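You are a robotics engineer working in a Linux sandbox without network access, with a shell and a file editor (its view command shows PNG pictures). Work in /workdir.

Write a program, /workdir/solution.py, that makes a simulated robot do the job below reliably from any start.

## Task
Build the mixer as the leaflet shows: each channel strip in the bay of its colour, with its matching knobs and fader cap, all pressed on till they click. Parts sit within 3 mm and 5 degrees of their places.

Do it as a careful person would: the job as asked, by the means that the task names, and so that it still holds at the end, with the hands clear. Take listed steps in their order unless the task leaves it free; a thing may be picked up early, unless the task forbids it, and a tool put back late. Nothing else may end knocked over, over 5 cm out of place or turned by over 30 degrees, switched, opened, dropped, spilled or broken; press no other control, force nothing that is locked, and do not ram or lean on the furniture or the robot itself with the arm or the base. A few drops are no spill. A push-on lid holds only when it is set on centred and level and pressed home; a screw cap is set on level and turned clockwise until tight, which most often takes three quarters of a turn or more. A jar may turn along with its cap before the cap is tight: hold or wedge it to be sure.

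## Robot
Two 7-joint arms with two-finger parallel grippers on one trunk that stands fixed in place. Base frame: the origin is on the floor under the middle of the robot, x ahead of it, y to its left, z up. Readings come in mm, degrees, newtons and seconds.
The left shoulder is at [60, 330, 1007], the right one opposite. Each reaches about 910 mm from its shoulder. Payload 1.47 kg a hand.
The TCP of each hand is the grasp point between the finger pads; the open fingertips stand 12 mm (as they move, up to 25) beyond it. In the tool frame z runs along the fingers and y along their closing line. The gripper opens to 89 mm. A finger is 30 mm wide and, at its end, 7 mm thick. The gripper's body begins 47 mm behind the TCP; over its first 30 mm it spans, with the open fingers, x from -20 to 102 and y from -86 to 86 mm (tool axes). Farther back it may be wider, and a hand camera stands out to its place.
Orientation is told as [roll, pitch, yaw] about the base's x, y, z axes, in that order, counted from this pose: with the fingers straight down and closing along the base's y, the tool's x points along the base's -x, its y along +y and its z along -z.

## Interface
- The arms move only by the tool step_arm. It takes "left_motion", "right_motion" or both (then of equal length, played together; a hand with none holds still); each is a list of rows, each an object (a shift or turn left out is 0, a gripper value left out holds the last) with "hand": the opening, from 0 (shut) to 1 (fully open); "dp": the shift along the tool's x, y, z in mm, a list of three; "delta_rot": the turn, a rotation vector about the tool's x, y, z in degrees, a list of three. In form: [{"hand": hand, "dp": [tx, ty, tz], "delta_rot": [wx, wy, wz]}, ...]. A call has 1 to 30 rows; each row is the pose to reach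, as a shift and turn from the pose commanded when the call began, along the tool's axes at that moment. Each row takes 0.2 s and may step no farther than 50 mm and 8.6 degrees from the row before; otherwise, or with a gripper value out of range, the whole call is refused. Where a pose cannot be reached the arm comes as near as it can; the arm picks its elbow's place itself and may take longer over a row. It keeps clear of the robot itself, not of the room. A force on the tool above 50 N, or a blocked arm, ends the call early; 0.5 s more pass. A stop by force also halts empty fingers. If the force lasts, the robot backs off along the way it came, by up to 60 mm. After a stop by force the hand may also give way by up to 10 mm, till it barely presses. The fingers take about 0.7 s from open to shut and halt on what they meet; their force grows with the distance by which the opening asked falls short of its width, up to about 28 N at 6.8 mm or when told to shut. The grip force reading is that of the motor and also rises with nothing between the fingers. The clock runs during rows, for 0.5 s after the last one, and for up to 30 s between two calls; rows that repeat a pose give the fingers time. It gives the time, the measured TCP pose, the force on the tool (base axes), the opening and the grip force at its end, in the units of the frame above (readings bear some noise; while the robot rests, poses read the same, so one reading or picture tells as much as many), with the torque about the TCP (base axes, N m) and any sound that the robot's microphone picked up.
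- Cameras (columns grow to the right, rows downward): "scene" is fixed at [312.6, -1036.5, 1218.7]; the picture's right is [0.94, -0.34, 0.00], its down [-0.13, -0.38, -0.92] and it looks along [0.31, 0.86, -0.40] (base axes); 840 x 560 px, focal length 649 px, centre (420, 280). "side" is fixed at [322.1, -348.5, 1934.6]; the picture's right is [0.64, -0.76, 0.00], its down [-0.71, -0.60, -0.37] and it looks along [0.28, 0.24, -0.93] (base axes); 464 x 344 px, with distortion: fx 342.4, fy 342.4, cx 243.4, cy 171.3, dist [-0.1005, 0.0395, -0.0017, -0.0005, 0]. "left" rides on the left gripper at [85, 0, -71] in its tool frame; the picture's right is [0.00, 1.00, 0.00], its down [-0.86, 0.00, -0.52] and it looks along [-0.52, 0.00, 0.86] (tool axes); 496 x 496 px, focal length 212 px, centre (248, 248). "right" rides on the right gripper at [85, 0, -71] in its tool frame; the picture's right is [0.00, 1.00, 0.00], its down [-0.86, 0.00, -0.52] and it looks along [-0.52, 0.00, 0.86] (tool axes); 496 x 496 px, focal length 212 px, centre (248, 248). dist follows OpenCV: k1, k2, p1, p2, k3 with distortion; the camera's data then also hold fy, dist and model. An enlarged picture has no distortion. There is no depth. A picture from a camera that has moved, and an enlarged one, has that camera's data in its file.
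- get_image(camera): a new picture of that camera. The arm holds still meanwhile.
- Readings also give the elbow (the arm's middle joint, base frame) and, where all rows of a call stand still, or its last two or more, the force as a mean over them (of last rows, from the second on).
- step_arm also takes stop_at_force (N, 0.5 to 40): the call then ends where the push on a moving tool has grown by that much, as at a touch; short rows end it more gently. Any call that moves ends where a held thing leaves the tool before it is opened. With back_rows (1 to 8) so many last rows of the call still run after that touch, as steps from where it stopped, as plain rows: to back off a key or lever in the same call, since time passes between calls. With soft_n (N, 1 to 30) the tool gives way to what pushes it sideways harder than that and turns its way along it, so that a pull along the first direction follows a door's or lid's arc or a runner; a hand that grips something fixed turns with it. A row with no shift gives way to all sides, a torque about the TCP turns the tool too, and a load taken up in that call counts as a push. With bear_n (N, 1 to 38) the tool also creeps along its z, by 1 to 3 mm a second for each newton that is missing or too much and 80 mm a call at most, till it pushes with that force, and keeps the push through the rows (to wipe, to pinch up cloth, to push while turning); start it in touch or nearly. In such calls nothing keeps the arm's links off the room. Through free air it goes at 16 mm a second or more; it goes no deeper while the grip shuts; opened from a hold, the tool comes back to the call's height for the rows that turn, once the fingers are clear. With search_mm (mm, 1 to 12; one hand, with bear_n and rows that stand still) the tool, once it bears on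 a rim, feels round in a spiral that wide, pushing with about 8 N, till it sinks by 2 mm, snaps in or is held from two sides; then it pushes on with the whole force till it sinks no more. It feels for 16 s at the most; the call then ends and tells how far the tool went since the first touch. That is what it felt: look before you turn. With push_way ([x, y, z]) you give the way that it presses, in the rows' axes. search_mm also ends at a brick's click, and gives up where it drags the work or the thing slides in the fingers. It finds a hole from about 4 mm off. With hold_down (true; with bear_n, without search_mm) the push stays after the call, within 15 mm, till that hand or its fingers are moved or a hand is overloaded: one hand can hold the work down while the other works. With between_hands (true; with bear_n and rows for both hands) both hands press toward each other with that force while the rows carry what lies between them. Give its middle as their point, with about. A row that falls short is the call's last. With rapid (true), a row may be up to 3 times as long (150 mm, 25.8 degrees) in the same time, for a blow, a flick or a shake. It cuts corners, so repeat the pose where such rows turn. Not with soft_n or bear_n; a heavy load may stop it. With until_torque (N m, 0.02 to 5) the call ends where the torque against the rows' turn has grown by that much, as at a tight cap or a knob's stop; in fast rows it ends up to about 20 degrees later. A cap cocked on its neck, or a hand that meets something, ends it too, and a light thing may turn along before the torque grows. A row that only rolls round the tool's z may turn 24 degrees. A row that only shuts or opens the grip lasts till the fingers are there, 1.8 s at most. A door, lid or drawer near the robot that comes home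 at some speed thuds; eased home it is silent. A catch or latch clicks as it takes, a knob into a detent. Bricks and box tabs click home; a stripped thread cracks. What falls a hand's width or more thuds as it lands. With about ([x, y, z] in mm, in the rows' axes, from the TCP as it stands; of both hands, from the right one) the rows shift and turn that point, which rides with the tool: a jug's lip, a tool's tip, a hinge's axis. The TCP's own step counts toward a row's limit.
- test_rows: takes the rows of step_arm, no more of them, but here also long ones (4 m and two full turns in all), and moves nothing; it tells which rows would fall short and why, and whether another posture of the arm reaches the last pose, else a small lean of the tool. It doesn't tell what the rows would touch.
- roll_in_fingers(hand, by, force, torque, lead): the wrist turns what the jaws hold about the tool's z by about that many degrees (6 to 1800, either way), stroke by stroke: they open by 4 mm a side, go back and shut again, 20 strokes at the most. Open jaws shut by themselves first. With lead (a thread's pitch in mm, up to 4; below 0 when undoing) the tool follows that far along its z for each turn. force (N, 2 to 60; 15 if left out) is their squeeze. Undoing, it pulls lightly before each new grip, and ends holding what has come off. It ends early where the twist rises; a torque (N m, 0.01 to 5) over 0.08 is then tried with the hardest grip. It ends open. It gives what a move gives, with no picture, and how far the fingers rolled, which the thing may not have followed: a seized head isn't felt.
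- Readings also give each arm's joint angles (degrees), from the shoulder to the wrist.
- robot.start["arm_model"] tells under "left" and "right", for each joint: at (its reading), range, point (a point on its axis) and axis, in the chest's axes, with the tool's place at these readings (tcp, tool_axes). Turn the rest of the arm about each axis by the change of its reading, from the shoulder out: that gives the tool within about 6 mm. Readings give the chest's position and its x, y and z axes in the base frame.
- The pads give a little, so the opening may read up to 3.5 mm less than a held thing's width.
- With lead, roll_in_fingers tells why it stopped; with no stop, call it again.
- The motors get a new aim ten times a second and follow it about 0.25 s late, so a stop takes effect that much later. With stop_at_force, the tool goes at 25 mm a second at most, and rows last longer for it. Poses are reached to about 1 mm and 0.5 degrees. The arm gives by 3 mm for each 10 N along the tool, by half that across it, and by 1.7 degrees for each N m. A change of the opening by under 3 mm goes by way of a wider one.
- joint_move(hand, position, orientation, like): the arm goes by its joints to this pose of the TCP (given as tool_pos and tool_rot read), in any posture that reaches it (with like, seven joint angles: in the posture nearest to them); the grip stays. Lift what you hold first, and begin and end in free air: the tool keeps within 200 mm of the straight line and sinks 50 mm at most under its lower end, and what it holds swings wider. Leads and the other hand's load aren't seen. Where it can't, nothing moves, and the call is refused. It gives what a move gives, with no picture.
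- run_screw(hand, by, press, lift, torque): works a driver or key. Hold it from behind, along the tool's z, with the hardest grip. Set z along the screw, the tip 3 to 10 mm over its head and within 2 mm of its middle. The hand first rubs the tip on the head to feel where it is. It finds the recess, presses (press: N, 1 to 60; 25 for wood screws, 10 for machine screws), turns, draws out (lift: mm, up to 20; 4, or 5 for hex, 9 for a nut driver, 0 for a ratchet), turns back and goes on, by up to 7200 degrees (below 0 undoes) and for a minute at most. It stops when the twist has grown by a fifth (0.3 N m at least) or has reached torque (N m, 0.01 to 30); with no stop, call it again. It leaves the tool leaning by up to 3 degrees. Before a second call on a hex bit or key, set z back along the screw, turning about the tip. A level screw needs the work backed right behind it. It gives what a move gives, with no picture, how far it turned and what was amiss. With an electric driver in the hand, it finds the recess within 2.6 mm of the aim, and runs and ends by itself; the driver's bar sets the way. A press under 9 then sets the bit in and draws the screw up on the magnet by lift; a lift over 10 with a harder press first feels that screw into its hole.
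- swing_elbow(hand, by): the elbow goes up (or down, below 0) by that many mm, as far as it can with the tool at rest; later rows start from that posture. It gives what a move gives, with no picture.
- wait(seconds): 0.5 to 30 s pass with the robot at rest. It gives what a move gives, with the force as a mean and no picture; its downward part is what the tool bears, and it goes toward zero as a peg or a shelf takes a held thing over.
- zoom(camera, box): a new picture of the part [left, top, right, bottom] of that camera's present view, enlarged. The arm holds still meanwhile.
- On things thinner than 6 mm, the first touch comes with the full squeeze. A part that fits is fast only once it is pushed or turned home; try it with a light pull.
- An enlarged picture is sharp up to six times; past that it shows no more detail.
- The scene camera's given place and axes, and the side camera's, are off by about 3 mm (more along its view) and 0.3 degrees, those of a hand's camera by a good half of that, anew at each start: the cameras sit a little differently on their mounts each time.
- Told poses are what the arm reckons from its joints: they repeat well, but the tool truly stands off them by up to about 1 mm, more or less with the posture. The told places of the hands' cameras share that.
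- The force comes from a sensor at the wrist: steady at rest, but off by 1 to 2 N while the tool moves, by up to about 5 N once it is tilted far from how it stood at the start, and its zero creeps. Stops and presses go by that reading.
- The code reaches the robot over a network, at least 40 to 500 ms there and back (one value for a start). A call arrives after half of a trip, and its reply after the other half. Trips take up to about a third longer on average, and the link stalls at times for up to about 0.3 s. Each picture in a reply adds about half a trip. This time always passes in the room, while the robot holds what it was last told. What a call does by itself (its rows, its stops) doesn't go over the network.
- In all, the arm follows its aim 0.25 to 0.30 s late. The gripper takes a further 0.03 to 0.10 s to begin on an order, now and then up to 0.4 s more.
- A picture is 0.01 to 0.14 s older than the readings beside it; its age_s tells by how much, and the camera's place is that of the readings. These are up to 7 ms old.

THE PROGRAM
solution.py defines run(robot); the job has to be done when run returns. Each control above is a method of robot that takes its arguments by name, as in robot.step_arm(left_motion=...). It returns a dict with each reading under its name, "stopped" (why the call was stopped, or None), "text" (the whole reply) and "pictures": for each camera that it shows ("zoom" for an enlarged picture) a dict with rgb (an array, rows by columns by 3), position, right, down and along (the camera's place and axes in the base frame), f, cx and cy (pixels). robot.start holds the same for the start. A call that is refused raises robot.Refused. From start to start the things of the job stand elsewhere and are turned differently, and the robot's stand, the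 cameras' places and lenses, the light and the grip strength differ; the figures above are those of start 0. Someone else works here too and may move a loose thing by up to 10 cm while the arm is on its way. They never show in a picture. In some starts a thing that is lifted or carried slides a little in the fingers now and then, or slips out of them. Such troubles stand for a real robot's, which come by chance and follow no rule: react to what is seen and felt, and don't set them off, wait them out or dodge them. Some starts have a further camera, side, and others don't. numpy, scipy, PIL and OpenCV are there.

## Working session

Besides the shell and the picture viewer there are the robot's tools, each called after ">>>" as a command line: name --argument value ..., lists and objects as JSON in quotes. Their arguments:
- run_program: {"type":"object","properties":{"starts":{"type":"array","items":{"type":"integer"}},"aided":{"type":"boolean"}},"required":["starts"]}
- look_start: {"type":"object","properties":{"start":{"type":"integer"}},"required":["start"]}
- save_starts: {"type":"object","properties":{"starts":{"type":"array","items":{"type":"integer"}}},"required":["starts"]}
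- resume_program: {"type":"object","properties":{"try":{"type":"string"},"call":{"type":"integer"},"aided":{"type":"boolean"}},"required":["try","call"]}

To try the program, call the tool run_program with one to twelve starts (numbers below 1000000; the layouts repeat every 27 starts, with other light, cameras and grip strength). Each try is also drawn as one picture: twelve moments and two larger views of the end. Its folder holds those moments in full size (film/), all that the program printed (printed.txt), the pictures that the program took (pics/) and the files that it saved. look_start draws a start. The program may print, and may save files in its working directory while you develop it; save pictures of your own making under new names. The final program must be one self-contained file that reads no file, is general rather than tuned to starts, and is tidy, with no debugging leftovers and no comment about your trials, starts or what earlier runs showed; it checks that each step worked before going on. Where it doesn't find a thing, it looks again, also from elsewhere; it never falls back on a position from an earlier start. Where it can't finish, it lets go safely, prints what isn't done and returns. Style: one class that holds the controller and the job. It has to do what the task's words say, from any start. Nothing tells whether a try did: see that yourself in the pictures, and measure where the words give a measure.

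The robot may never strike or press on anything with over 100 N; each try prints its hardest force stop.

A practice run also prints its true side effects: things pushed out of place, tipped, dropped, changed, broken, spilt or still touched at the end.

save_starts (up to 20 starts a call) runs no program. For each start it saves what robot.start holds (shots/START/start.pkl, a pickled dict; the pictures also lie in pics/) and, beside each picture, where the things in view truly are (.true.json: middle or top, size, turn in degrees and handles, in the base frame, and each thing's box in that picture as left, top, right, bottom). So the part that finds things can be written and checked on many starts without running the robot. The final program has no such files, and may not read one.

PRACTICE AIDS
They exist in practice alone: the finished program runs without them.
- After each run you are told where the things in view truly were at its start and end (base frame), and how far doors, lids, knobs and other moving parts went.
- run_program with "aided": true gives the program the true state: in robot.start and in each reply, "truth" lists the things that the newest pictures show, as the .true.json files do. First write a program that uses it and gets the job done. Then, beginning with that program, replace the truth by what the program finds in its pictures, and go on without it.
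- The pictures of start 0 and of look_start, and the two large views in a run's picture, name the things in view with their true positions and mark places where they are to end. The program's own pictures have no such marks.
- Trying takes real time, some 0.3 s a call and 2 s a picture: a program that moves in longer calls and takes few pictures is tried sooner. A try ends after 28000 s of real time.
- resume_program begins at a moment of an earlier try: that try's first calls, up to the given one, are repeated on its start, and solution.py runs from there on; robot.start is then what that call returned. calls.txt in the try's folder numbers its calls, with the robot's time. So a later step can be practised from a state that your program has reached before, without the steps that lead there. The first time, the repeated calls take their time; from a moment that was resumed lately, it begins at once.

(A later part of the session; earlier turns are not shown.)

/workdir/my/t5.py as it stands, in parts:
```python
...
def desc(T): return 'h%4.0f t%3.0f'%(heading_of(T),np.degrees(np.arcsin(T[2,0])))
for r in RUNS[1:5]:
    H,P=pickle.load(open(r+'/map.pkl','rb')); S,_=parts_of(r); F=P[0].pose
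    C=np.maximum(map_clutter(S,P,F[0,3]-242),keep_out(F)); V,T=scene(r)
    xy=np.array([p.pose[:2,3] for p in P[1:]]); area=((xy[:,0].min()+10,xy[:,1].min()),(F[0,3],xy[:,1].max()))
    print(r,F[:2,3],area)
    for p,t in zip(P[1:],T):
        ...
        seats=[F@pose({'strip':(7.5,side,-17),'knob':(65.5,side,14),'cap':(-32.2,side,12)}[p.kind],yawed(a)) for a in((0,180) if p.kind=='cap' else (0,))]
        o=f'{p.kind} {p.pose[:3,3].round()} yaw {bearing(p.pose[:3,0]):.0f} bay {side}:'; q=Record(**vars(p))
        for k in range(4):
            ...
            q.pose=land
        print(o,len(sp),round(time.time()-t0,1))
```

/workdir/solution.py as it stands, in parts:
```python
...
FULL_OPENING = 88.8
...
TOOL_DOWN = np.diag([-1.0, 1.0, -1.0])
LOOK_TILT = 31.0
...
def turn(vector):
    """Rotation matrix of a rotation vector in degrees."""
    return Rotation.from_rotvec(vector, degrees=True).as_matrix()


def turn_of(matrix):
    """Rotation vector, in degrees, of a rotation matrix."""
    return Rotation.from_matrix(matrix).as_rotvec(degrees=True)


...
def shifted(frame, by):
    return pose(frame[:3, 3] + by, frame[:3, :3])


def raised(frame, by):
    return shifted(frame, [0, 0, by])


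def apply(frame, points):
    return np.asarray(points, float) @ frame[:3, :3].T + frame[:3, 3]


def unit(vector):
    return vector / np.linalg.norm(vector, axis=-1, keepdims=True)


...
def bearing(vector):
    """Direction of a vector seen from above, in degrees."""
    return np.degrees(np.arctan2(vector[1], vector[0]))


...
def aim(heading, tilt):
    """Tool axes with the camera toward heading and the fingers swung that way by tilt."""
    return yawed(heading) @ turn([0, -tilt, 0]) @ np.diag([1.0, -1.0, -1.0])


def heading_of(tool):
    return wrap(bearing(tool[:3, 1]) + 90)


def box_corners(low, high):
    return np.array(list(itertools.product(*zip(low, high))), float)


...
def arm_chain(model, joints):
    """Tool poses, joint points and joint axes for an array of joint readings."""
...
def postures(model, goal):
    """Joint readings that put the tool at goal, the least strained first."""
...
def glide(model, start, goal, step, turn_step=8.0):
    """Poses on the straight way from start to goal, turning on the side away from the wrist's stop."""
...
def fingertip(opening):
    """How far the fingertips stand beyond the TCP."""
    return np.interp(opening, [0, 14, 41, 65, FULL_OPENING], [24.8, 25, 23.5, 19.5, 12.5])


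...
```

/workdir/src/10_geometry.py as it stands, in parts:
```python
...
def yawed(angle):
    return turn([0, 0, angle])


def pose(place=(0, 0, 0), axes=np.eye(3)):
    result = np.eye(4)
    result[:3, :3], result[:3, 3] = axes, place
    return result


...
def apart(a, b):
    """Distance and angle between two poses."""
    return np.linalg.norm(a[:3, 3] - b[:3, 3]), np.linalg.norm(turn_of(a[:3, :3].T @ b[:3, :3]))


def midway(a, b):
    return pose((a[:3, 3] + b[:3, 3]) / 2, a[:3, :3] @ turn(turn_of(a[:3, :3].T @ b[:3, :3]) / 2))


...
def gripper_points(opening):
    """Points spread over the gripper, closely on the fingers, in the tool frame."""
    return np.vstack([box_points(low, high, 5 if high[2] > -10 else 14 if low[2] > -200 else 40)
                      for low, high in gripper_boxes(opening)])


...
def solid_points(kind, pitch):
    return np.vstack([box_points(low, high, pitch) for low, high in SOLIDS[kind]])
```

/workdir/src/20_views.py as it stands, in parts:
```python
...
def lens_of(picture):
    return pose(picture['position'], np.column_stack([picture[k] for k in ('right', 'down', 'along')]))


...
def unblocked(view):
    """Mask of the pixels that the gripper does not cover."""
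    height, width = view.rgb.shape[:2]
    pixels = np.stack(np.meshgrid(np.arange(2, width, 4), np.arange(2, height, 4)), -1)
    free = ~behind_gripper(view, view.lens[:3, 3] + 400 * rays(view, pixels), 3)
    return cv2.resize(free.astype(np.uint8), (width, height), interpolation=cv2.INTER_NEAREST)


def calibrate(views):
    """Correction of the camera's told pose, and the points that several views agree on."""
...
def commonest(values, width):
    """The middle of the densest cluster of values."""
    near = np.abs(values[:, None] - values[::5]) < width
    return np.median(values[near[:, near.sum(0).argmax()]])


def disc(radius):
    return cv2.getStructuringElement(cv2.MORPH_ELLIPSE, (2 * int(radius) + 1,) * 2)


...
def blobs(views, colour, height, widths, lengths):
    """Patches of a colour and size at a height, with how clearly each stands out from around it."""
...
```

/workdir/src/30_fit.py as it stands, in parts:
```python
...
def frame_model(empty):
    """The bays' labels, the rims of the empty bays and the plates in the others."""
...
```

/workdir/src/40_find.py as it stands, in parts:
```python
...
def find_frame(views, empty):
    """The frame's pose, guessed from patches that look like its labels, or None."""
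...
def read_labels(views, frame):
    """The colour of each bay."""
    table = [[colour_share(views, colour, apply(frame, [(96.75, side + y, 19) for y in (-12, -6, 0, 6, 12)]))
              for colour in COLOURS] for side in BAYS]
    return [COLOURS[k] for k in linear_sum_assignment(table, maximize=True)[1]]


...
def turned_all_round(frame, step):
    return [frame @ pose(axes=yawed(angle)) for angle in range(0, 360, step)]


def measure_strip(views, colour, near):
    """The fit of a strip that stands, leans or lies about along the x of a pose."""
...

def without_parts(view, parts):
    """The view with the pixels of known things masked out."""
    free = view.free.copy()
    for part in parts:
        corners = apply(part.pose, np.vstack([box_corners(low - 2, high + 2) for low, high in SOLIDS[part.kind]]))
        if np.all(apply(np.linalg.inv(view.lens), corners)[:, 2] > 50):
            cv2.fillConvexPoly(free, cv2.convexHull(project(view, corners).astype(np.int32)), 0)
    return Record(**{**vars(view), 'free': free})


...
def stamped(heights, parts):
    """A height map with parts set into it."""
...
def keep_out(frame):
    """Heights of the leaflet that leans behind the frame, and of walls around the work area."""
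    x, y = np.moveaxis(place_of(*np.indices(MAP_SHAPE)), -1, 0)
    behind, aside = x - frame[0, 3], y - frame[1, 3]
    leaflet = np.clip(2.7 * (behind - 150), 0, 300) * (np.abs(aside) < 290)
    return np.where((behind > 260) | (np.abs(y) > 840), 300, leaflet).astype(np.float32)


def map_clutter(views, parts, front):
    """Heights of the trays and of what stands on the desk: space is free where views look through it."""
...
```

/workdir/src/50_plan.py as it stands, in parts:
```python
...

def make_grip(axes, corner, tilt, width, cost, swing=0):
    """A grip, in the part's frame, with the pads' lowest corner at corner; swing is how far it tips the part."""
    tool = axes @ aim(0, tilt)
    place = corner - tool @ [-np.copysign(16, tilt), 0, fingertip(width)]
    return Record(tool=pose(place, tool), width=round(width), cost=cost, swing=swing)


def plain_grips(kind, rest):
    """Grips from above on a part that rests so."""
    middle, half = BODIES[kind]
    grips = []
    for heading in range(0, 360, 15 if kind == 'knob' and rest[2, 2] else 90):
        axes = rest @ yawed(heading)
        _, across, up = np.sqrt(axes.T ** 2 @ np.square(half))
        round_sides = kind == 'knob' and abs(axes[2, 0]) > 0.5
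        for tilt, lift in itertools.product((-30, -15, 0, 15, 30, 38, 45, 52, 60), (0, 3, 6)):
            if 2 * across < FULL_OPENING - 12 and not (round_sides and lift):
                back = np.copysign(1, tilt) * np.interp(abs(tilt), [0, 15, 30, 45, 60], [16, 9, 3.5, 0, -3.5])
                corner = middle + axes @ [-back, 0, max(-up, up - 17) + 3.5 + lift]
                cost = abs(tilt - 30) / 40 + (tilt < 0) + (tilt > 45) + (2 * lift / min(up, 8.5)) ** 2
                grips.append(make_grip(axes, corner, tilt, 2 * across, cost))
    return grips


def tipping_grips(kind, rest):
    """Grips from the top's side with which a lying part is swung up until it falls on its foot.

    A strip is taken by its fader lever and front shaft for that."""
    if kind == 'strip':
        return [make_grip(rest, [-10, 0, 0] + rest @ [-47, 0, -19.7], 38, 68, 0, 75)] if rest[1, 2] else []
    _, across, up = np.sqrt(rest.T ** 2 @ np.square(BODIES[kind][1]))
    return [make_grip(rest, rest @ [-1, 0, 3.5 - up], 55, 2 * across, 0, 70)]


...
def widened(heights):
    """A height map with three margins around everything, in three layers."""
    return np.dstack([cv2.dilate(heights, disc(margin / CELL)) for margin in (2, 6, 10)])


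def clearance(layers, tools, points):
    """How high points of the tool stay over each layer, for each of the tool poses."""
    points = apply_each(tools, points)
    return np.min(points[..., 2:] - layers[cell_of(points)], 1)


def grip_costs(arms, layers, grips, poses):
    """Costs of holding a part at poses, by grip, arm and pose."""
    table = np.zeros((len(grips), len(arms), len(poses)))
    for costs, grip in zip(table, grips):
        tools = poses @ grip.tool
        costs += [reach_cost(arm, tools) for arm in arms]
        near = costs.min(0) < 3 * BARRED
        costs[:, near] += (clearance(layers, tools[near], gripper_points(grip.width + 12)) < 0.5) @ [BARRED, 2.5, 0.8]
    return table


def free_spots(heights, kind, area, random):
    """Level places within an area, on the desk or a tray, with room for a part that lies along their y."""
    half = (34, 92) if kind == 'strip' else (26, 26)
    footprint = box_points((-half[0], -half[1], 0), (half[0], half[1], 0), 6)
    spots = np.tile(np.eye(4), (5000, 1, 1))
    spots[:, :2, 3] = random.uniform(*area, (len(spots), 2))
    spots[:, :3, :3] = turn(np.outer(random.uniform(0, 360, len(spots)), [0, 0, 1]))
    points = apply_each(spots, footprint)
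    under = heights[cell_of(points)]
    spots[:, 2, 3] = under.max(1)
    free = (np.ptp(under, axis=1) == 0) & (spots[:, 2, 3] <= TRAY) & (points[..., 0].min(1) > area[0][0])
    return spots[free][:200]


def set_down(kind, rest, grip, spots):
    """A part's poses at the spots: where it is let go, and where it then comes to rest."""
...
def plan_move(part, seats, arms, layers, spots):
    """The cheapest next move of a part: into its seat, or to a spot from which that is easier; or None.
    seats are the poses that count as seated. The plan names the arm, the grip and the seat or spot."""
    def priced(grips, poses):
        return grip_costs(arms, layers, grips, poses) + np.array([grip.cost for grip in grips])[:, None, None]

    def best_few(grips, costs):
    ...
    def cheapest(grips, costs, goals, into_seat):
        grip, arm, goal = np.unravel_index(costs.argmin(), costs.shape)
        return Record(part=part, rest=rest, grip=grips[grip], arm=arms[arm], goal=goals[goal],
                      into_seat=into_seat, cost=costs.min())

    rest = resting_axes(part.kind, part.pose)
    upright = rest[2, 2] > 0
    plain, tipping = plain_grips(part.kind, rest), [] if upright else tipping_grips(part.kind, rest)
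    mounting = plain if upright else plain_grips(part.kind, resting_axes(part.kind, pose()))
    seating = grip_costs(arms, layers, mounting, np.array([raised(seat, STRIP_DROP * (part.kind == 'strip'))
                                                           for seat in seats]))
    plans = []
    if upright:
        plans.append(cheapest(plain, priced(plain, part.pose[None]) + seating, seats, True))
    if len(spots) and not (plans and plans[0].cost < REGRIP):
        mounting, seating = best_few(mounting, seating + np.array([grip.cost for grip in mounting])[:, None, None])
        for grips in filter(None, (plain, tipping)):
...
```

View /workdir/my/m.png

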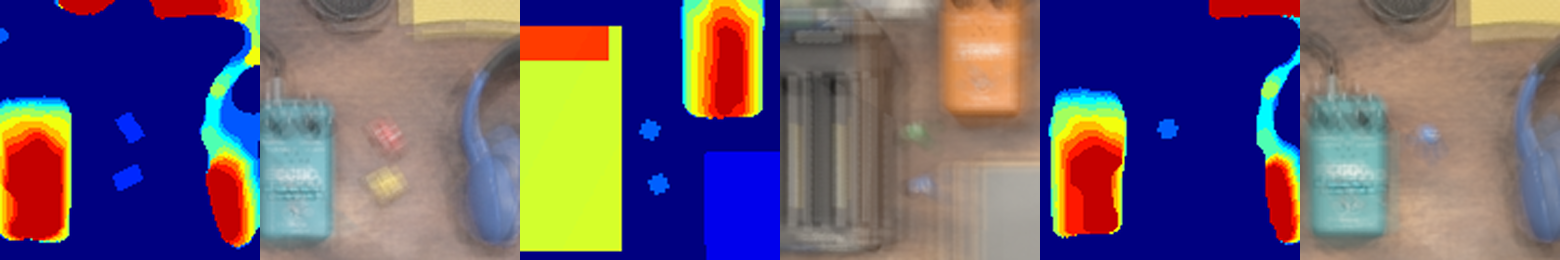

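```bash
cd /workdir && python - <<'E'
p='/workdir/src/50_plan.py'; s=open(p).read()
s=s.replace('''def make_grip(axes, corner, tilt, width, cost, swing=0):''','''def make_grip(axes, corner, tilt, width, play, cost, swing=0):''')
s=s.replace("width=round(width), cost=cost","width=width, opening=round(width + play), cost=cost")
s=s.replace("for tilt, lift in itertools.product((-30, -15, 0, 15, 30, 38, 45, 52, 60), (0, 3, 6)):",
 "for tilt, lift, play in itertools.product((-30, -15, 0, 15, 30, 38, 45, 52, 60), (0, 3, 6), (12, 6)):")
s=s.replace("+ (2 * lift / min(up, 8.5)) ** 2\n","+ (2.5 * lift / min(up, 8.5)) ** 2 + 3 * (play < 12)\n")
s=s.replace("tilt, 2 * across, cost))","tilt, 2 * across, play, cost))")
s=s.replace("38, 68, 0, 75)","38, 68, 12, 0, 75)").replace("55, 2 * across, 0, 70)","55, 2 * across, 12, 0, 70)")
s=s.replace('''    """A height map with three margins around everything, in three layers."""
    return np.dstack([cv2.dilate(heights, disc(margin / CELL)) for margin in (2, 6, 10)])''','''    """A height map in layers: what is surely solid, then the map with ever wider margins."""
    return np.dstack([0.75 * cv2.erode(heights, disc(4 / CELL)),
                      *(cv2.dilate(heights, disc(margin / CELL)) for margin in (0, 4, 10))])''')
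s=s.replace("""        costs[:, near] += (clearance(layers, tools[near], gripper_points(grip.width + 12)) < 0.5) @ [BARRED, 2.5, 0.8]""",
"""        gaps = clearance(layers, tools[near], gripper_points(grip.opening))
        costs[:, near] += np.clip((2 - gaps) / 2, 0, 1) @ [BARRED, 8, 4, 0.8] + np.clip(-gaps[:, 1], 0, 20) / 5""")
s=s.replace("half = (34, 92) if kind == 'strip' else (26, 26)","half = (27, 86) if kind == 'strip' else (26, 26)").replace("(5000, 1, 1)","(20000, 1, 1)")
s=s.replace('''    def priced(grips, poses):
        return grip_costs(arms, layers, grips, poses) + np.array([grip.cost for grip in grips])[:, None, None]
''','''    def priced(grips, poses):
        return grip_costs(arms, layers, grips, poses) + np.array([grip.cost for grip in grips])[:, None, None]
''')
s=s.replace('''    mounting = plain if upright''','''    for grip, failed in itertools.product(plain + tipping, part.failed):
        grip.cost += 4 * (apart(part.pose @ grip.tool, failed)[1] < 12)
    mounting = plain if upright''')
open(p,'w').write(s)
p='/workdir/my/t5.py'; s=open(p).read()
s=s.replace("q=Record(**vars(p))","q=Record(failed=[],**vars(p))").replace("xy[:,1].min()),(F[0,3],xy[:,1].max()))","xy[:,1].min()),(F[0,3],xy[:,1].max()+40))")
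s=s.replace("        print(o,","        if p.kind=='strip' or pl is None or k>1 or p.pose[0,3]>790: print(o,").replace("RUNS[1:5]","RUNS[1:9]").replace("print(r,F[:2,3],area)","print(r,F[:2,3])")
s=s.replace("C=np.maximum(map_clutter(S,P,F[0,3]-242),keep_out(F))","""P+=[Record(kind='strip',pose=f.pose) for b in blobs(S,'white',38,(25,65),(115,190)) for f in[measure_strip(S,'white',pose(b.place-[0,0,14],yawed(b.yaw)))] if f.quality>.5]
    C=np.maximum(map_clutter(S,P,F[0,3]-242),keep_out(F))""")
open(p,'w').write(s)
E
python my/t5.py | sed 's/\. / /g; s/  */ /g'
```

```text
/workdir/runs/011_start113 [734.14 -50.81]
strip [642 212 25.] yaw 0 bay -84: [l h 0 t 45 -> SEAT h 0 t 45 c2.8] 200 0.6
cap [ 875 -475 6.] yaw 31 bay 42: [r h 31 t 45 -> SEAT h 0 t 45 c8.0] 200 1.5
strip [657 453 21.] yaw 178 bay 0: [l h -2 t 30 -> [513 86 17.] h -88 t 30 c6.3] [r h 92 t 30 -> SEAT h 0 t 30 c0.0] 200 1.9
cap [ 829 -473 6.] yaw -63 bay 84: [r h 27 t 30 -> SEAT h 90 t 30 c2.3] 200 0.3
strip [748 137 24.] yaw -14 bay -84: [l h -14 t 45 -> SEAT h 0 t 45 c1.2] 200 0.5
strip [642 338 25.] yaw 0 bay 42: [l h 0 t 30 -> SEAT h 0 t 30 c0.3] 200 0.5
strip [380 357 36.] yaw 87 bay 42: [l h 90 t 28 -> SEAT h 0 t 30 c0.3] 200 0.5
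strip [641 274 25.] yaw 0 bay 84: [l h 0 t 30 -> SEAT h 0 t 30 c1.6] 200 0.4
/workdir/runs/011_start129 [783.69 -0.52]
strip [690 566 17.] yaw -163 bay 84: [l h 17 t 30 -> [653 582 17.] h -67 t 30 c5.7] [l h 113 t 30 -> SEAT h -0 t 30 c0.3] 200 1.9
strip [692 451 25.] yaw 0 bay -84: [l h 0 t 45 -> SEAT h -0 t 45 c1.2] 186 0.5
strip [692 199 25.] yaw 0 bay 0: [l h 0 t 38 -> SEAT h -0 t 38 c0.3] 200 0.5
knob [ 809 -147 8.] yaw -5 bay 84: [r h 10 t 30 -> [639 -63 8.] h -44 t 30 c14.0] [l h -59 t 45 -> SEAT h -0 t 45 c0.6] 200 3.9
strip [737 328 25.] yaw 142 bay 0: [l h -38 t 30 -> [685 330 25.] h 88 t 30 c6.0] [l h -92 t 38 -> SEAT h -0 t 38 c0.7] 200 2.2
knob [ 922 -409 8.] yaw -101 bay 0: [r h 19 t 60 -> [ 706 -351 16.] h 50 t 60 c11.2] [r h -70 t 45 -> SEAT h -0 t 45 c1.8] 200 3.8
strip [570 358 18.] yaw -91 bay 42: [l h -91 t 38 -> SEAT h -0 t 38 c0.6] 172 0.6
/workdir/runs/011_start22 [731.9 -49.38]
strip [612 203 25.] yaw 1 bay 42: [l h 1 t 30 -> SEAT h 0 t 30 c1.6] 200 0.6
strip [638 461 22.] yaw 42 bay -84: [l h 42 t 45 -> SEAT h 0 t 45 c1.1] 200 0.5
strip [525 43 21.] yaw -87 bay 84: [l h -87 t 30 -> SEAT h 0 t 30 c0.0] 200 0.6
strip [610 329 25.] yaw 1 bay -84: [l h 1 t 45 -> SEAT h 0 t 45 c2.7] 200 0.6
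strip [379 358 36.] yaw 84 bay -84: [l h 89 t 41 -> SEAT h 0 t 45 c1.6] 200 0.5
strip [610 266 25.] yaw 1 bay 0: [l h 1 t 38 -> SEAT h 0 t 38 c1.8] 200 0.5
/workdir/runs/011_start28 [781.88 -99.32]
strip [690 147 25.] yaw -2 bay 42: [l h -2 t 45 -> SEAT h -0 t 45 c1.5] 70 0.6
strip [635 367 25.] yaw 167 bay 42: [l h -13 t 30 -> [639 -53 17.] h-101 t 30 c6.6] [r h 79 t 30 -> SEAT h -0 t 30 c0.2] 57 1.5
knob [ 799 -527 8.] yaw -84 bay 42: [r h -39 t 45 -> SEAT h 45 t 45 c3.4] 200 1.1
strip [708 70 25.] yaw -173 bay -84: [r h 7 t 30 -> [ 670 -441 25.] h 83 t 30 c7.2] [r h -97 t 30 -> SEAT h -0 t 30 c0.1] 55 1.5
strip [695 273 25.] yaw -2 bay 42: [l h -2 t 45 -> SEAT h -0 t 45 c2.3] 76 0.5
strip [693 212 26.] yaw -2 bay 84: [l h -2 t 45 -> SEAT h -0 t 45 c2.0] 58 0.5
/workdir/runs/011_start35 [782.53 -50.83]
strip [689 202 25.] yaw -3 bay 84: [l h -3 t 38 -> SEAT h -0 t 38 c1.8] 200 0.7
strip [689 511 17.] yaw 159 bay -42: [l h -21 t 30 -> [664 545 17.] h -71 t 30 c7.1] [l h 109 t 45 -> SEAT h -0 t 45 c1.8] 200 1.8
knob [ 806 -486 8.] yaw 172 bay -84: [r h 7 t 30 -> [ 700 -409 16.] h -94 t 30 c6.0] [r h 71 t 45 -> SEAT h -0 t 45 c0.5] 200 3.7
strip [631 135 25.] yaw -176 bay 0: [r h 4 t 30 -> [643 5 17.] h 102 t 30 c6.6] [l h -78 t 45 -> SEAT h -0 t 45 c0.6] 200 2.0
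strip [696 328 25.] yaw -3 bay 0: [l h -3 t 45 -> SEAT h -0 t 45 c2.2] 200 0.5
knob [ 588 -237 8.] yaw -35 bay 42: [r h 55 t 30 -> [ 654 -158 8.] h -55 t 30 c18.9] [r h 35 t 55 -> [ 631 -105 11.] h -80 t-15 c6.8] [r h 100 t 45 -> SEAT h -0 t 45 c1.5] 200 4.7
strip [693 264 26.] yaw -3 bay -42: [l h -3 t 45 -> SEAT h -0 t 45 c3.0] 200 0.5
/workdir/runs/011_start50 [780.69 -51.62]
strip [673 212 25.] yaw 2 bay 42: [l h 2 t 45 -> SEAT h -0 t 45 c2.0] 48 0.5
knob [ 791 -287 8.] yaw 98 bay -42: [r h 8 t 30 -> [ 680 -288 16.] h -36 t 30 c6.6] [r h 54 t 45 -> SEAT h -0 t 45 c0.5] 200 3.6
strip [710 485 17.] yaw 154 bay 42: [l h -26 t 15 -> [663 519 17.] h 138 t 15 c7.1] [l h -42 t 38 -> SEAT h -0 t 38 c0.4] 163 1.7
strip [614 3 17.] yaw -76 bay -42: [l h -76 t 45 -> SEAT h -0 t 45 c1.4] 54 0.5
knob [ 797 -501 8.] yaw -4 bay 84: [r h -4 t 30 -> [ 680 -407 16.] h 87 t 30 c16.0] [r h -93 t 55 -> [ 639 -179 11.] h 116 t-15 c7.6] [l h -64 t 45 -> SEAT h -0 t 45 c1.5] 200 4.6
strip [584 395 25.] yaw 100 bay -42: [l h 100 t 45 -> SEAT h -0 t 45 c3.4] 47 0.5
strip [671 275 25.] yaw 1 bay 42: [l h 1 t 45 -> SEAT h -0 t 45 c2.0] 100 0.4
/workdir/runs/011_start57 [731.59 -50.17]
strip [638 196 25.] yaw 2 bay -84: [r h 2 t 45 -> SEAT h -0 t 45 c1.9] 200 0.5
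strip [689 462 22.] yaw 107 bay 84: [l h 107 t 30 -> SEAT h -0 t 30 c0.6] 200 0.5
strip [569 71 23.] yaw 115 bay -84: [r h 115 t 30 -> SEAT h -0 t 30 c0.0] 200 0.5
strip [634 322 25.] yaw 2 bay 84: [l h 2 t 30 -> SEAT h -0 t 30 c1.6] 200 0.5
strip [378 382 34.] yaw 86 bay 42: [l h 90 t 34 -> SEAT h -0 t 38 c0.5] 200 0.5
strip [636 260 25.] yaw 2 bay 0: [l h 2 t 29 -> SEAT h -0 t 30 c1.6] 200 0.3
/workdir/runs/011_start65 [780.97 -48.66]
strip [679 173 25.] yaw 172 bay -84: [r h -8 t 45 -> [ 670 -329 25.] h 88 t 45 c9.1] [r h -92 t 30 -> SEAT h -0 t 30 c0.3] 183 2.1
knob [ 818 -200 8.] yaw 151 bay -84: [r h 16 t 45 -> [ 739 -315 16.] h -69 t 45 c10.8] [r h 66 t 45 -> SEAT h -0 t 45 c0.4] 200 3.8
strip [652 488 21.] yaw 101 bay -42: [l h 101 t 45 -> SEAT h -0 t 45 c1.6] 200 0.6
strip [638 -10 17.] yaw 80 bay 84: [r h 80 t 45 -> SEAT h -0 t 45 c0.5] 200 0.5
strip [677 340 25.] yaw 0 bay -42: [l h 0 t 45 -> SEAT h -0 t 45 c2.9] 200 0.5
strip [677 278 26.] yaw 0 bay 84: [l h 0 t 60 -> SEAT h -0 t 60 c11.1] 200 1.5
```

```bash
cd /workdir && cat > src/80_builder.py <<'E'


# ---------------------------------------------------------------- the robot's program

class MixerBuilder:
    """Moves the arms, finds the frame and the parts, and builds the mixer part by part.

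    A step that does not work raises RuntimeError; the part is then looked at anew and tried again."""

    def __init__(self, robot):
        self.robot = robot
        self.readings = dict(robot.start)
        self.arms = [self.read_arm(hand) for hand in SIDES]
        self.random = np.random.default_rng(0)
        self.clutter = np.full(MAP_SHAPE, 75, np.float32)
        self.frame, self.area = None, None
        self.seats, self.loose = [], []

    # ------------------------------------------------------------ controller

    def call(self, control, **arguments):
        reply = getattr(self.robot, control)(**arguments)
        self.readings.update(reply)
        return reply

    def read_arm(self, hand):
        """The model of an arm and of its camera, and its state."""
        start = self.robot.start
        told, picture = start['arm_model'][hand], start['pictures'][hand]
        chest = raised(pose(start['chest position'], np.array(start['chest axes']).T), -DESK)
        arm = Record(hand=hand, side=SIDES[hand], joints=np.array(told['at']), limits=np.array(told['range']),
                     points=apply(chest, told['point']), axes=unit(np.array(told['axis'])) @ chest[:3, :3].T,
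                     f=picture['f'], size=len(picture['rgb']), correction=pose(), desk=DESK,
                     parked=False, plan=None, held=None)
        arm.tool = arm.commanded = self.measured(arm)
        arm.mount = np.linalg.inv(arm.tool) @ raised(lens_of(picture), -DESK)
        return arm

    def measured(self, arm):
        axes = Rotation.from_euler('xyz', self.readings[arm.hand + '_tool_rot'], degrees=True).as_matrix()
        return raised(pose(self.readings[arm.hand + '_tool_pos'], axes @ TOOL_DOWN), -arm.desk)

    def opening(self, arm):
        return self.readings[arm.hand + '_gripper_width']

    def set_opening(self, arm, opening):
        self.call('step_arm', **{arm.hand + '_motion': [{'hand': opening / FULL_OPENING}] * 2})

    def check_hold(self, arm):
        if arm.held is not None and abs(self.opening(arm) + 1 - arm.plan.grip.width) > 3.5:
            raise RuntimeError('the part is not in the fingers as it should be')

    def move(self, arm, goal, step=40, **options):
        """Moves the tool straight to goal and returns the reply. Only a stop that was asked for may end it."""
        path = np.linalg.inv(arm.commanded) @ (glide(arm, arm.commanded, goal, step) + [goal] * 2)
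        rows = [{'dp': row[:3, 3].tolist(), 'delta_rot': turn_of(row[:3, :3]).tolist()} for row in path]
        reply = self.call('step_arm', **{arm.hand + '_motion': rows}, **options)
        now = self.measured(arm)
        short = reply['stopped'] or apart(now, goal)[0] > 5
        arm.commanded = now if short else midway(now, goal)
        self.check_hold(arm)
        if short and not options:
            raise RuntimeError(f"the {arm.hand} arm did not get there ({reply['stopped']})")
        return reply

    def lower(self, arm, goal, force, step=10):
        """Moves until the goal or a touch; returns how far the tool is left from the goal."""
        self.move(arm, goal, step, stop_at_force=force)
        return apart(self.measured(arm), goal)[0]

    def rise(self, arm, by):
        self.move(arm, raised(arm.commanded, by), 12)

    def layers(self, but=None):
        """The map of all that a hand may run into, but for one part."""
        seated = [Record(kind=seat.kind, pose=self.frame.pose @ seat.offset) for seat in self.seats if seat.done]
        things = [self.frame, *seated, *self.loose] if self.frame else []
        return widened(stamped(self.clutter, [thing for thing in things if thing is not but]))

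    def travel(self, arm, goal):
        """Takes the tool up, over everything in the way, and down to goal."""
        for other in self.arms:
            if other is not arm and not other.parked:
                self.park(other)
        self.fly(arm, goal)

    def park(self, arm):
        self.fly(arm, self.looking(arm, (520, 450 * arm.side, 370), 0))
        arm.parked = True

    def fly(self, arm, goal):
        arm.parked = False
        points, layers = gripper_points(round(self.opening(arm))), self.layers(arm.plan and arm.plan.part)
        if arm.held is not None:
            points = np.vstack([points, apply(arm.held, solid_points(arm.plan.part.kind, 5))])

        def gaps(tools):
            return clearance(layers, tools, points)[:, -1]

        way = np.array([arm.commanded, *glide(arm, arm.commanded, goal, 20)])
        height = np.max(way[:, 2, 3] - gaps(way)) + 18
        if height > arm.commanded[2, 3] + 3:
            self.move(arm, raised(arm.commanded, height - arm.commanded[2, 3]), 25)
        descent = max(0, height - goal[2, 3])
        self.swing(arm, raised(goal, descent), gaps)
        if not descent:
            self.move(arm, goal)
        elif self.lower(arm, goal, 8) > 5:
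            raise RuntimeError('something is in the way')

    def swing(self, arm, goal, gaps, splits=3):
        """Goes to goal by the joints, in an easy posture; in halves where that way is not clear."""
        now = np.array(self.readings[arm.hand + '_joint angles'])
        straight = np.linspace(arm.commanded[:3, 3], goal[:3, 3], 30)
        for joints in postures(arm, goal)[:3]:
            tools = arm_chain(arm, np.linspace(now, joints, 30))[0]
            if gaps(tools).min() > 6 and np.linalg.norm(tools[:, :3, 3] - straight, axis=1).max() < 120:
                angles = Rotation.from_matrix(goal[:3, :3] @ TOOL_DOWN).as_euler('xyz', degrees=True)
                try:
                    reply = self.call('joint_move', hand=arm.hand, position=raised(goal, arm.desk)[:3, 3].tolist(),
                                      orientation=angles.tolist(), like=joints.tolist())
                except self.robot.Refused:
                    break
                arm.commanded = self.measured(arm) if reply['stopped'] else goal
                self.check_hold(arm)
                if reply['stopped']:
                    raise RuntimeError(f"the {arm.hand} arm did not get there ({reply['stopped']})")
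                return
        way = glide(arm, arm.commanded, goal, 20)
        if splits and len(way) > 3:
            for stage in (way[len(way) // 2 - 1], goal):
                self.swing(arm, stage, gaps, splits - 1)
        else:
            self.move(arm, goal)

    # ------------------------------------------------------------ looking

    @staticmethod
    def looking(arm, place, heading, tilt=LOOK_TILT):
        """The tool pose that puts the camera at a place."""
        axes = aim(heading, tilt)
        return pose(np.asarray(place) - axes @ arm.mount[:3, 3], axes)

    def look(self, arm, target=None, half=0):
        """A view from the hand's camera: whole, or enlarged to what lies within half of a target."""
        tool = self.measured(arm)
        if target is None:
            picture = self.call('get_image', camera=arm.hand)['pictures'][arm.hand]
        else:
            local = apply(np.linalg.inv(tool @ arm.mount), target)
            radius = int(np.clip(arm.f * half / local[2], arm.size / 12 + 1, arm.size / 2))
            middle = np.clip(arm.size / 2 + arm.f * local[:2] / local[2], radius, arm.size - radius).astype(int)
            box = np.append(middle - radius, middle + radius).tolist()
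            picture = self.call('zoom', camera=arm.hand, box=box)['pictures']['zoom']
        view = Record(rgb=picture['rgb'], f=picture['f'], centre=np.array([picture['cx'], picture['cy']]) - 0.5,
                      tool=tool, lens=raised(lens_of(picture) @ arm.correction, -arm.desk), opening=self.opening(arm))
        view.free = unblocked(view)
        return view

    def sweep(self, arm, scatter=0):
        """Views of the arm's side of the desk, from places that are off the usual ones by up to scatter."""
        views = []
        for place, heading, tilt in SURVEY[arm.hand]:
            place = place + self.random.uniform(-scatter, scatter, 3) * [1, 1, 0]
            self.travel(arm, self.looking(arm, place, heading, tilt))
            views.append(self.look(arm))
        return views

    def survey(self):
        """Views of the whole desk, which also calibrate the cameras and give the desk's height."""
        views = []
        for arm in self.arms[::-1]:
            own = self.sweep(arm)
            arm.correction, points = calibrate(own)
            level = commonest(points[(np.abs(points[:, 1]) < 450) & (np.abs(points[:, 2]) < 40), 2], 2)
            arm.desk, arm.commanded = arm.desk + level, raised(arm.commanded, -level)
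            for view in own:
                view.tool, view.lens = raised(view.tool, -level), raised(view.lens @ arm.correction, -level)
            views += own
        return views

    def empty_bays(self):
        return [not any(seat.done and seat.offset[1, 3] == side for seat in self.seats) for side in BAYS]

    def locate_frame(self, views, arms):
        """Finds the frame in the views, or else in new ones; returns the views."""
        for arm in [*arms * 2, None]:
            found = find_frame(views, self.empty_bays())
            if found:
                self.frame = Record(kind='frame', pose=found.pose)
                return views
            if arm:
                views = views + self.sweep(arm, 50)
        raise RuntimeError('the frame is not to be seen')

    def inspect(self, colour, near, strip):
        """The part of a colour that two close views show near a pose, or None."""
        place = near[:3, 3]
        arm = self.arms[int(place[1] < (-120 if strip else 120))]
        out = bearing(place - arm.points[0])
        views = []
        for aside in (-100 * arm.side, 100 * arm.side):
            eye = place + yawed(out) @ (-70, aside, 265 if strip else 225)
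            self.travel(arm, self.looking(arm, eye, out))
            views.append(self.look(arm, place, 110 if strip else 45))
        found = (measure_strip if strip else measure_small)(views, colour, near)
        if found.quality > (0.52 if strip else 0.58):
            return Record(kind=found.kind, colour=colour, pose=found.pose, failed=[])
        return None

    def missing(self, colour, kinds):
        """How many parts of a colour and of the kinds are still to be found."""
        wanted = [seat for seat in self.seats if not seat.done]
        return np.subtract(*(sum(thing.colour == colour and thing.kind in kinds for thing in things)
                             for things in (wanted, self.loose)))

    def gather(self, views):
        """Looks closely at the patches in the views that may be parts not yet known, the clearest first."""
        for strip, colour in itertools.product((True, False), COLOURS):
            sizes = (38, (25, 65), (115, 190)) if strip else (14, (7, 26), (9, 36))
            known = [without_parts(view, [part for part in self.loose if part.colour == colour]) for view in views]
            patches = [patch for patch in sorted(blobs(known, colour, *sizes), key=lambda patch: -patch.clarity)
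                       if -280 < patch.place[0] - self.frame.pose[0, 3] < 170 and abs(patch.place[1]) < 720
                       and not covers(self.frame, patch.place)]
            for patch in patches[:6]:
                if self.missing(colour, ['strip'] if strip else ['knob', 'cap']) > 0:
                    part = self.inspect(colour, pose(patch.place - [0, 0, 14 * strip], yawed(patch.yaw)), strip)
                    if part and not any(covers(other, part.pose[:3, 3]) for other in self.loose):
                        self.loose.append(part)

    def review(self, part):
        """Measures a loose part anew where it is thought to be; forgets it if it is not there."""
        seen = self.inspect(part.colour, part.pose, part.kind == 'strip')
        self.loose = [other for other in self.loose if other is not part]
        if seen and not any(covers(other, seen.pose[:3, 3]) for other in self.loose):
            seen.failed = part.failed if apart(seen.pose, part.pose)[0] < 10 else []
            self.loose.append(seen)

    def search(self, seat):
        """The loose parts that belong in a seat; where none is known, the desk is searched again."""
        for arm in [*self.arms[::1 if seat.kind == 'strip' else -1] * 2, None]:
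            parts = [part for part in self.loose if (part.kind, part.colour) == (seat.kind, seat.colour)]
            if parts or not arm:
                return parts
            self.gather(self.sweep(arm, 50))

    def take_stock(self):
        """Finds the frame, its seats, the parts, and what else stands on the desk."""
        views = self.locate_frame(self.survey(), self.arms)
        sides = dict(zip(read_labels(views, self.frame.pose), BAYS))
        self.seats = [Record(name=f'{colour} {name}', step=step, kind=kind, colour=colour,
                             offset=pose((x, sides[colour], z)), done=False)
                      for step, (name, kind, colours, x, z) in enumerate(LEAFLET) for colour in colours]
        walls = keep_out(self.frame.pose)
        self.clutter = np.maximum(self.clutter, walls)
        self.gather(views)
        places = np.array([thing.pose[:2, 3] for thing in (self.frame, *self.loose)])
        self.area = places.min(0) + [10, 0], np.array([self.frame.pose[0, 3], places[:, 1].max()])
        self.clutter = np.maximum(map_clutter(views, [self.frame, *self.loose], self.area[0][0] - 25), walls)

    # ------------------------------------------------------------ handling

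    def spots(self, part):
        return free_spots(self.layers(part)[..., 1], part.kind, self.area, self.random)

    def choose(self, seat):
        """The cheapest move toward filling a seat, or None."""
        seated = self.frame.pose @ seat.offset
        seats = turned_all_round(seated, 180 if seat.kind == 'cap' else 360)
        plans = [plan_move(part, np.array(seats), self.arms, self.layers(part), self.spots(part))
                 for part in self.search(seat)]
        return min(filter(None, plans), key=lambda plan: plan.cost, default=None)

    def pick_up(self, plan):
        """Hovers over the part, measures it once more, and takes it."""
        arm, part, grip = plan.arm, plan.part, plan.grip
        self.set_opening(arm, grip.opening)
        self.travel(arm, raised(part.pose @ grip.tool, 35))
        view = self.look(arm, part.pose[:3, 3], 110 if part.kind == 'strip' else 30)
        guesses = [shifted(part.pose, (x, y, 0)) for x, y in itertools.product((-3, 0, 3), repeat=2)]
        found = fit(MODELS[part.kind], [view], guesses, [4, 4, 0.7, 1, 1, 1.5], 4, part.colour)
        if found.quality < 0.5:
            raise RuntimeError('the part is no longer where it was')
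        part.pose = found.pose
        tool, up = part.pose @ grip.tool, part.pose[:3, :3] @ plan.rest[:, 2]
        part.failed.append(tool)
        self.move(arm, shifted(tool, 24 * up))
        if self.lower(arm, tool, 5, 6) > 4:
            raise RuntimeError('the fingers met something')
        self.set_opening(arm, 0)
        arm.plan, arm.held = plan, np.linalg.inv(self.measured(arm)) @ part.pose
        arm.held[1, 3] = np.linalg.inv(grip.tool)[1, 3]
        self.move(arm, shifted(arm.commanded, 20 * up), 8)
        part.failed.pop()

    def let_go(self, arm):
        """Opens the fingers as far as they were before the grip, and takes them up."""
        opening, arm.plan, arm.held = arm.plan.grip.opening, None, None
        self.set_opening(arm, opening)
        self.rise(arm, 25)

    def put_down(self, arm, spot):
        """Sets the held part down at a spot."""
        part, grip = arm.plan.part, arm.plan.grip
        (released,), (landed,) = set_down(part.kind, arm.plan.rest, grip, spot[None])
        tool = released @ np.linalg.inv(arm.held)
        self.travel(arm, raised(tool, 12))
        if self.lower(arm, raised(tool, -3), 4, 3) > 11:
            raise RuntimeError('the spot is not free')
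        part.pose = landed
        self.let_go(arm)

    def sight(self, arm, seat, offset):
        """Measures the held part and the frame in one view from over the seat; returns the tool's pose in it."""
        part, strip = arm.plan.part, seat.kind == 'strip'
        hover = shifted(offset, (0, 0, 58) if strip else (0, 42 * arm.side, 28))
        for again in (False, True):
            self.travel(arm, self.frame.pose @ hover @ np.linalg.inv(arm.held))
            view = self.look(arm, apply(self.frame.pose, hover[:3, 3] * [1, 1, 0] + [10, 0, 0]), 170 if strip else 85)
            held = measure_held(view, part, view.tool @ arm.held)
            if held.quality < 0.45:
                raise RuntimeError('the part is not seen in the fingers')
            arm.held = np.linalg.inv(view.tool) @ held.pose
            blockers = [(held.pose, SOLIDS[part.kind])]
            guesses = [shifted(self.frame.pose, (x, y, 0)) for x, y in itertools.product((-3, 0, 3), repeat=2)]
            frame = fit(frame_model(self.empty_bays()), [view], guesses, [4, 4, 2, 0.2, 0.2, 1], 3, blockers=blockers)
            if frame.quality > 0.4:
                self.frame.pose = frame.pose
                seated = frame.pose @ offset
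                tool = seated @ np.linalg.inv(arm.held)
                costs = grip_costs([arm], self.layers(part), [Record(tool=pose(), opening=arm.plan.grip.opening)],
                                   raised(tool, STRIP_DROP * strip)[None])
                if costs.min() > BARRED:
                    raise RuntimeError('the part has shifted too far in the fingers')
                self.move(arm, raised(tool, hover[2, 3] - offset[2, 3]), 20)
                return tool
            if not again:
                self.locate_frame([], [arm])
        raise RuntimeError('the frame is not seen under the hand')

    def drop_in(self, arm, tool):
        """Lets a strip into its bay and presses it home; returns whether it clicked."""
        self.move(arm, raised(tool, 40))
        if self.lower(arm, raised(tool, STRIP_DROP), 10, 5) > 4:
            return False
        seated = arm.plan.part.pose = tool @ arm.held
        self.let_go(arm)
        self.set_opening(arm, 18)
        pads = apply(tool, box_corners((-16, 0, fingertip(18)), (16, 0, fingertip(18))))
        press = raised(tool, apply(seated, (0, 0, 20))[2] - pads[:, 2].min())
        self.lower(arm, raised(press, 12), 15)
        reply = self.move(arm, raised(press, -10), 2, stop_at_force=15)
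        depth = self.measured(arm)[2, 3] - press[2, 3]
        self.rise(arm, 30)
        if 'snap' not in reply['text']:
            raise RuntimeError(f'the strip did not click {depth}')
        return True

    def press_on(self, arm, tool):
        """Presses a knob or cap onto its shaft; returns whether it clicked."""
        self.move(arm, raised(tool, 14), 8)
        self.move(arm, raised(tool, 14))
        reply = self.move(arm, raised(tool, -6), 1.5, stop_at_force=10)
        if 'snap' not in reply['text']:
            down = (-self.measured(arm)[2, :3]).tolist()
            reply = self.move(arm, arm.commanded, bear_n=12, search_mm=3, push_way=down)
        if 'snap' not in reply['text']:
            return False
        self.let_go(arm)
        return True

    def mount(self, arm, seat):
        """Puts the held part in its seat."""
        part, offset = arm.plan.part, np.linalg.inv(self.frame.pose) @ arm.plan.goal
        offset[:3, 3] = seat.offset[:3, 3]
        for _ in range(3):
            tool = self.sight(arm, seat, offset)
            if (self.drop_in if seat.kind == 'strip' else self.press_on)(arm, tool):
                self.loose, seat.done = [other for other in self.loose if other is not part], True
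                return
        raise RuntimeError('the part does not go into its seat')

    def recover(self, arm):
        """After a step that failed: sets down what the hand still holds, and takes the hand clear."""
        for _ in range(3):
            try:
                if arm.held is None:
                    self.rise(arm, 25)
                elif self.opening(arm) < 4:
                    arm.plan.part.pose[:2, 3] = (self.measured(arm) @ arm.held)[:2, 3]
                    self.let_go(arm)
                else:
                    plan = arm.plan
                    plan.grip.width = self.opening(arm) + 1
                    plan.grip.opening = min(round(plan.grip.width) + 12, FULL_OPENING)
                    spots = self.spots(plan.part)
                    costs = grip_costs([arm], self.layers(plan.part), [plan.grip],
                                       set_down(plan.part.kind, plan.rest, plan.grip, spots)[0])[0, 0]
                    costs += np.linalg.norm(spots[:, :3, 3] - arm.commanded[:3, 3], axis=1) / 100
                    self.put_down(arm, spots[costs.argmin()])
                return
            except (RuntimeError, self.robot.Refused) as trouble:
                print(f'  while getting clear: {trouble}')

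    def install(self, seat):
        """Takes a part to a seat, by way of other grips where need be."""
        for _ in range(8):
            plan = self.choose(seat)
            if plan is None:
                return
            try:
                self.pick_up(plan)
                if plan.into_seat:
                    return self.mount(plan.arm, seat)
                self.put_down(plan.arm, plan.goal)
            except (RuntimeError, self.robot.Refused) as trouble:
                print(f'{seat.name}: {trouble}')
                self.recover(plan.arm)
            self.review(plan.part)

    # ------------------------------------------------------------ the job

    def build(self):
        """Goes through the leaflet's steps; within a step, what did not work gets a second turn."""
        self.take_stock()
        for step in range(len(LEAFLET)):
            for seat in [seat for seat in self.seats if seat.step == step] * 2:
                has_strip = not self.empty_bays()[BAYS.index(seat.offset[1, 3])]
                if not seat.done and (seat.kind == 'strip' or has_strip):
                    self.install(seat)

    def run(self):
        try:
            self.build()
        except (RuntimeError, self.robot.Refused) as trouble:
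            print(f'Giving up: {trouble}')
        for arm in self.arms:
            if arm.held is not None:
                self.recover(arm)
            self.park(arm)
        left = [seat.name for seat in self.seats if not seat.done]
        print('Not done: ' + (', '.join(left) or 'the whole mixer') if left or not self.seats else 'The mixer is built.')


def run(robot):
    MixerBuilder(robot).run()
E
python - <<'E'
p='/workdir/src/40_find.py'; s=open(p).read()
s=s.replace('''def without_parts(''','''def measure_held(view, part, expected):
    """The fit of a part in the fingers: as it was gripped, unless it has plainly slid since."""
    model, axes = MODELS[part.kind], view.tool[:3, :3]
    steady = fit(model, [view], [shifted(expected, axes @ (x, y, 0)) for x in (-2, 0, 2) for y in (-2, 0, 2)],
                 [3, 3, 3, 0.7, 0.7, 2], 3, part.colour)
    guesses = [pose(expected[:3, 3] + axes @ (x, 0, z), turn(axes[:, 1] * angle) @ expected[:3, :3])
               for x, z, angle in itertools.product((-8, -4, 0, 4, 8), (-4, 0, 4, 8), range(-20, 21, 10))]
    slid = fit(model, [view], guesses, [4, 3, 4, 2, 8, 2], 4, part.colour, axes)
    return slid if slid.quality > steady.quality + 0.1 else steady


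def covers(thing, place):
    """Whether a place lies within a thing's outline, seen from above."""
    corners = apply(thing.pose, np.vstack([box_corners(*box) for box in SOLIDS[thing.kind]]))
    return cv2.pointPolygonTest(cv2.convexHull(corners[:, :2].astype(np.float32)), place[:2].tolist(), False) > 0


def without_parts(''')
open(p,'w').write(s)
E
cat > my/debug.py <<'E'


# ===== DEV ONLY =====
import pickle, time, sys, traceback
np.set_printoptions(suppress=True, precision=1, linewidth=170)
_S = Record(n=0, k=0, b=None, truth=None)
def _p(*a): print(f'[{_S.n}]', *a)
def _d(T): return f"{T[:3,3]} {Rotation.from_matrix(T[:3,:3]).as_euler('xyz',degrees=True)}"
def _t(T): return 'h%.0f t%.0f' % (heading_of(T), np.degrees(np.arcsin(T[2, 0])))
_call = MixerBuilder.call
def call(self, control, **a):
    _S.b = self
    try: r = _call(self, control, **a)
    except self.robot.Refused as e:
        _p('REFUSED', control, str(e)[:200]); raise
    _S.n += 1
    if r.get('truth'): _S.truth = r['truth']
    ex = [l for l in r['text'].split('\n') if l and not l.startswith(('t:', 'left_', 'right_', 'chest', 'left joints', 'right joints', 'stops so')) and 'times; it has' not in l and l != 'taken']
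    if control in ('step_arm', 'joint_move') and (ex or r['stopped']):
        h = a.get('hand') or ('left' if 'left_motion' in a else 'right')
        _p('  ', control, r['stopped'], '|', ' / '.join(ex)[:230], 'F', r[h + '_wrist_force'], 'w', r[h + '_gripper_width'])
    return r
MixerBuilder.call = call
_fit = fit
def fit(model, views, guesses, spread, reach, colour=None, axes=np.eye(3), blockers=()):
    r = _fit(model, views, guesses, spread, reach, colour, axes, blockers)
    who = sys._getframe(1).f_code.co_name
    if who not in ('measure_small', 'measure_strip'):
        g = np.array(guesses).reshape(-1, 4, 4); g0 = g[len(g) // 2].copy(); g0[:3, 3] = g[:, :3, 3].mean(0)
        _p('   fit', who, 'q%.2f s%.0f' % (r.quality, r.score), 'd', r.pose[:3, 3] - g0[:3, 3], turn_of(r.pose[:3, :3] @ g0[:3, :3].T), 'at', r.pose[:3, 3])
    _LOG.append((_S.n, who, [v.id for v in views], colour, r.pose, r.quality, np.array(guesses)[:200] if who not in ('measure_small', 'measure_strip') else None,
                 next((k for k, m in MODELS.items() if m is model), None) or (_S.b.empty_bays()), blockers))
    return r
_LOG, _VIEWS, _PLANS = [], [], []
_look = MixerBuilder.look
def look(self, arm, *a):
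    v = _look(self, arm, *a); v.id = len(_VIEWS); v.n = _S.n; v.hand = arm.hand; v.truth = _S.truth; _VIEWS.append(v); return v
MixerBuilder.look = look
def _wrap(name, show):
    f = getattr(MixerBuilder, name)
    def g(self, *a, **k):
        r = f(self, *a, **k); show(self, r, *a); return r
    setattr(MixerBuilder, name, g)
_wrap('inspect', lambda s, r, c, near, strip: _p('inspect', c, near[:3, 3], 'q', [round(l[5], 2) for l in _LOG[-(1 if strip else 2):]], r and (r.kind + ' ' + _d(r.pose))))
_wrap('survey', lambda s, r: _p('survey', [(a.hand, round(a.desk, 1), a.correction[:3, 3]) for a in s.arms]))
def _plan(s, r, seat):
    _p('PLAN', seat.name, 't', s.readings['t'], r and f"{r.arm.hand} {r.part.pose[:3,3]} {_t(r.part.pose @ r.grip.tool)} open {r.grip.opening} sw {r.grip.swing} -> {'SEAT ' + _t(r.goal @ r.grip.tool) if r.into_seat else r.goal[:3,3]} cost {r.cost:.1f}")
    _PLANS.append((_S.n, pickle.dumps((s.frame, s.seats, s.loose, seat, r))))
_wrap('choose', _plan)
_move = MixerBuilder.move
def move(self, arm, goal, step=40, **o):
    r = _move(self, arm, goal, step, **o); who = sys._getframe(1).f_code.co_name
    e = self.measured(arm)[:3, 3] - goal[:3, 3]
    if who in ('press_on', 'drop_in') or r['stopped'] or np.linalg.norm(e) > 2.5: _p('   move', who, 'err', e, 'F', r[arm.hand + '_wrist_force'])
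    return r
MixerBuilder.move = move
def run(robot):
    b = MixerBuilder(robot)
    try: b.run()
    except BaseException: traceback.print_exc(file=sys.stdout)
    for v in _VIEWS: v.rgb = cv2.imencode('.jpg', v.rgb, [cv2.IMWRITE_JPEG_QUALITY, 97, cv2.IMWRITE_JPEG_SAMPLING_FACTOR, cv2.IMWRITE_JPEG_SAMPLING_FACTOR_444])[1]; v.free = None
    pickle.dump(dict(views=_VIEWS, fits=_LOG, plans=_PLANS, clutter=b.clutter.astype(np.int16), arms=b.arms, area=b.area), open('dev.pkl', 'wb'))
    _p('END t', b.readings['t'], 'pics', len(_VIEWS))
E
cat > my/build.sh <<'E'
#!/bin/sh
cd /workdir; cat src/*.py > solution.py
[ "$1" = dev ] && cat my/debug.py >> solution.py
python -c "import solution" && rm -rf __pycache__; wc -l solution.py
E
chmod +x my/build.sh; my/build.sh dev; python -m pyflakes solution.py 2>&1 | head; head -5 runs/009_start0/printed.txt; grep -n -i "snap\|STOP" runs/00[89]_start0/printed.txt | head
```

```text
1381 solution.py
python3.13: No module named pyflakes
3  t 104.2 p [543.9, -218.7, 853.6] r [0.1, 31.1, -179.8] F [0.2, -0.5, -0.8] w 88.8 0.0 q [-6.8, 5.8, 14.1, 140.9, -62.7, 5.5, 67.9]
5  t 107.0 p [501.3, -232.6, 831.0] r [0.2, 61.9, -169.8] F [0.1, -0.7, -1.0] w 88.8 0.1 q [-33.9, 3.0, 46.7, 154.6, -174.4, 38.7, 175.0]
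7  t 111.4 p [499.0, -445.9, 862.6] r [-0.3, 30.9, 179.7] F [0.3, -0.3, -0.8] w 88.8 0.0 q [-115.6, 31.1, 88.2, 147.2, -74.4, 14.3, 35.6]
9  t 113.9 p [625.9, -444.3, 858.9] r [0.2, 20.0, -179.9] F [0.2, -0.4, -0.6] w 88.8 0.0 q [-76.1, 43.3, 69.9, 116.3, -60.1, 39.3, 26.3]
[1. 0. 0.] [ 0.3  0.  -0.1] [-0.   0.   0.1]
runs/008_start0/printed.txt:19:23 STOP stopped in row 1 (left hand): the force on the tool changed by as much as was asked; the commanded pose now lies on the row's line, as far along as the tool got
runs/008_start0/printed.txt:20:23 TEXT ['heard: snap', "stopped in row 1 (left hand): the force on the tool changed by as much as was asked; the commanded pose now lies on the row's line, as far along as the tool got"]
runs/008_start0/printed.txt:46:53 STOP stopped in row 1 (left hand): the force on the tool changed by as much as was asked; the commanded pose now lies on the row's line, as far along as the tool got
runs/008_start0/printed.txt:47:53 TEXT ['heard: snap', "stopped in row 1 (left hand): the force on the tool changed by as much as was asked; the commanded pose now lies on the row's line, as far along as the tool got"]
runs/009_start0/printed.txt:40:49 TEXT ['heard: snap']
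```

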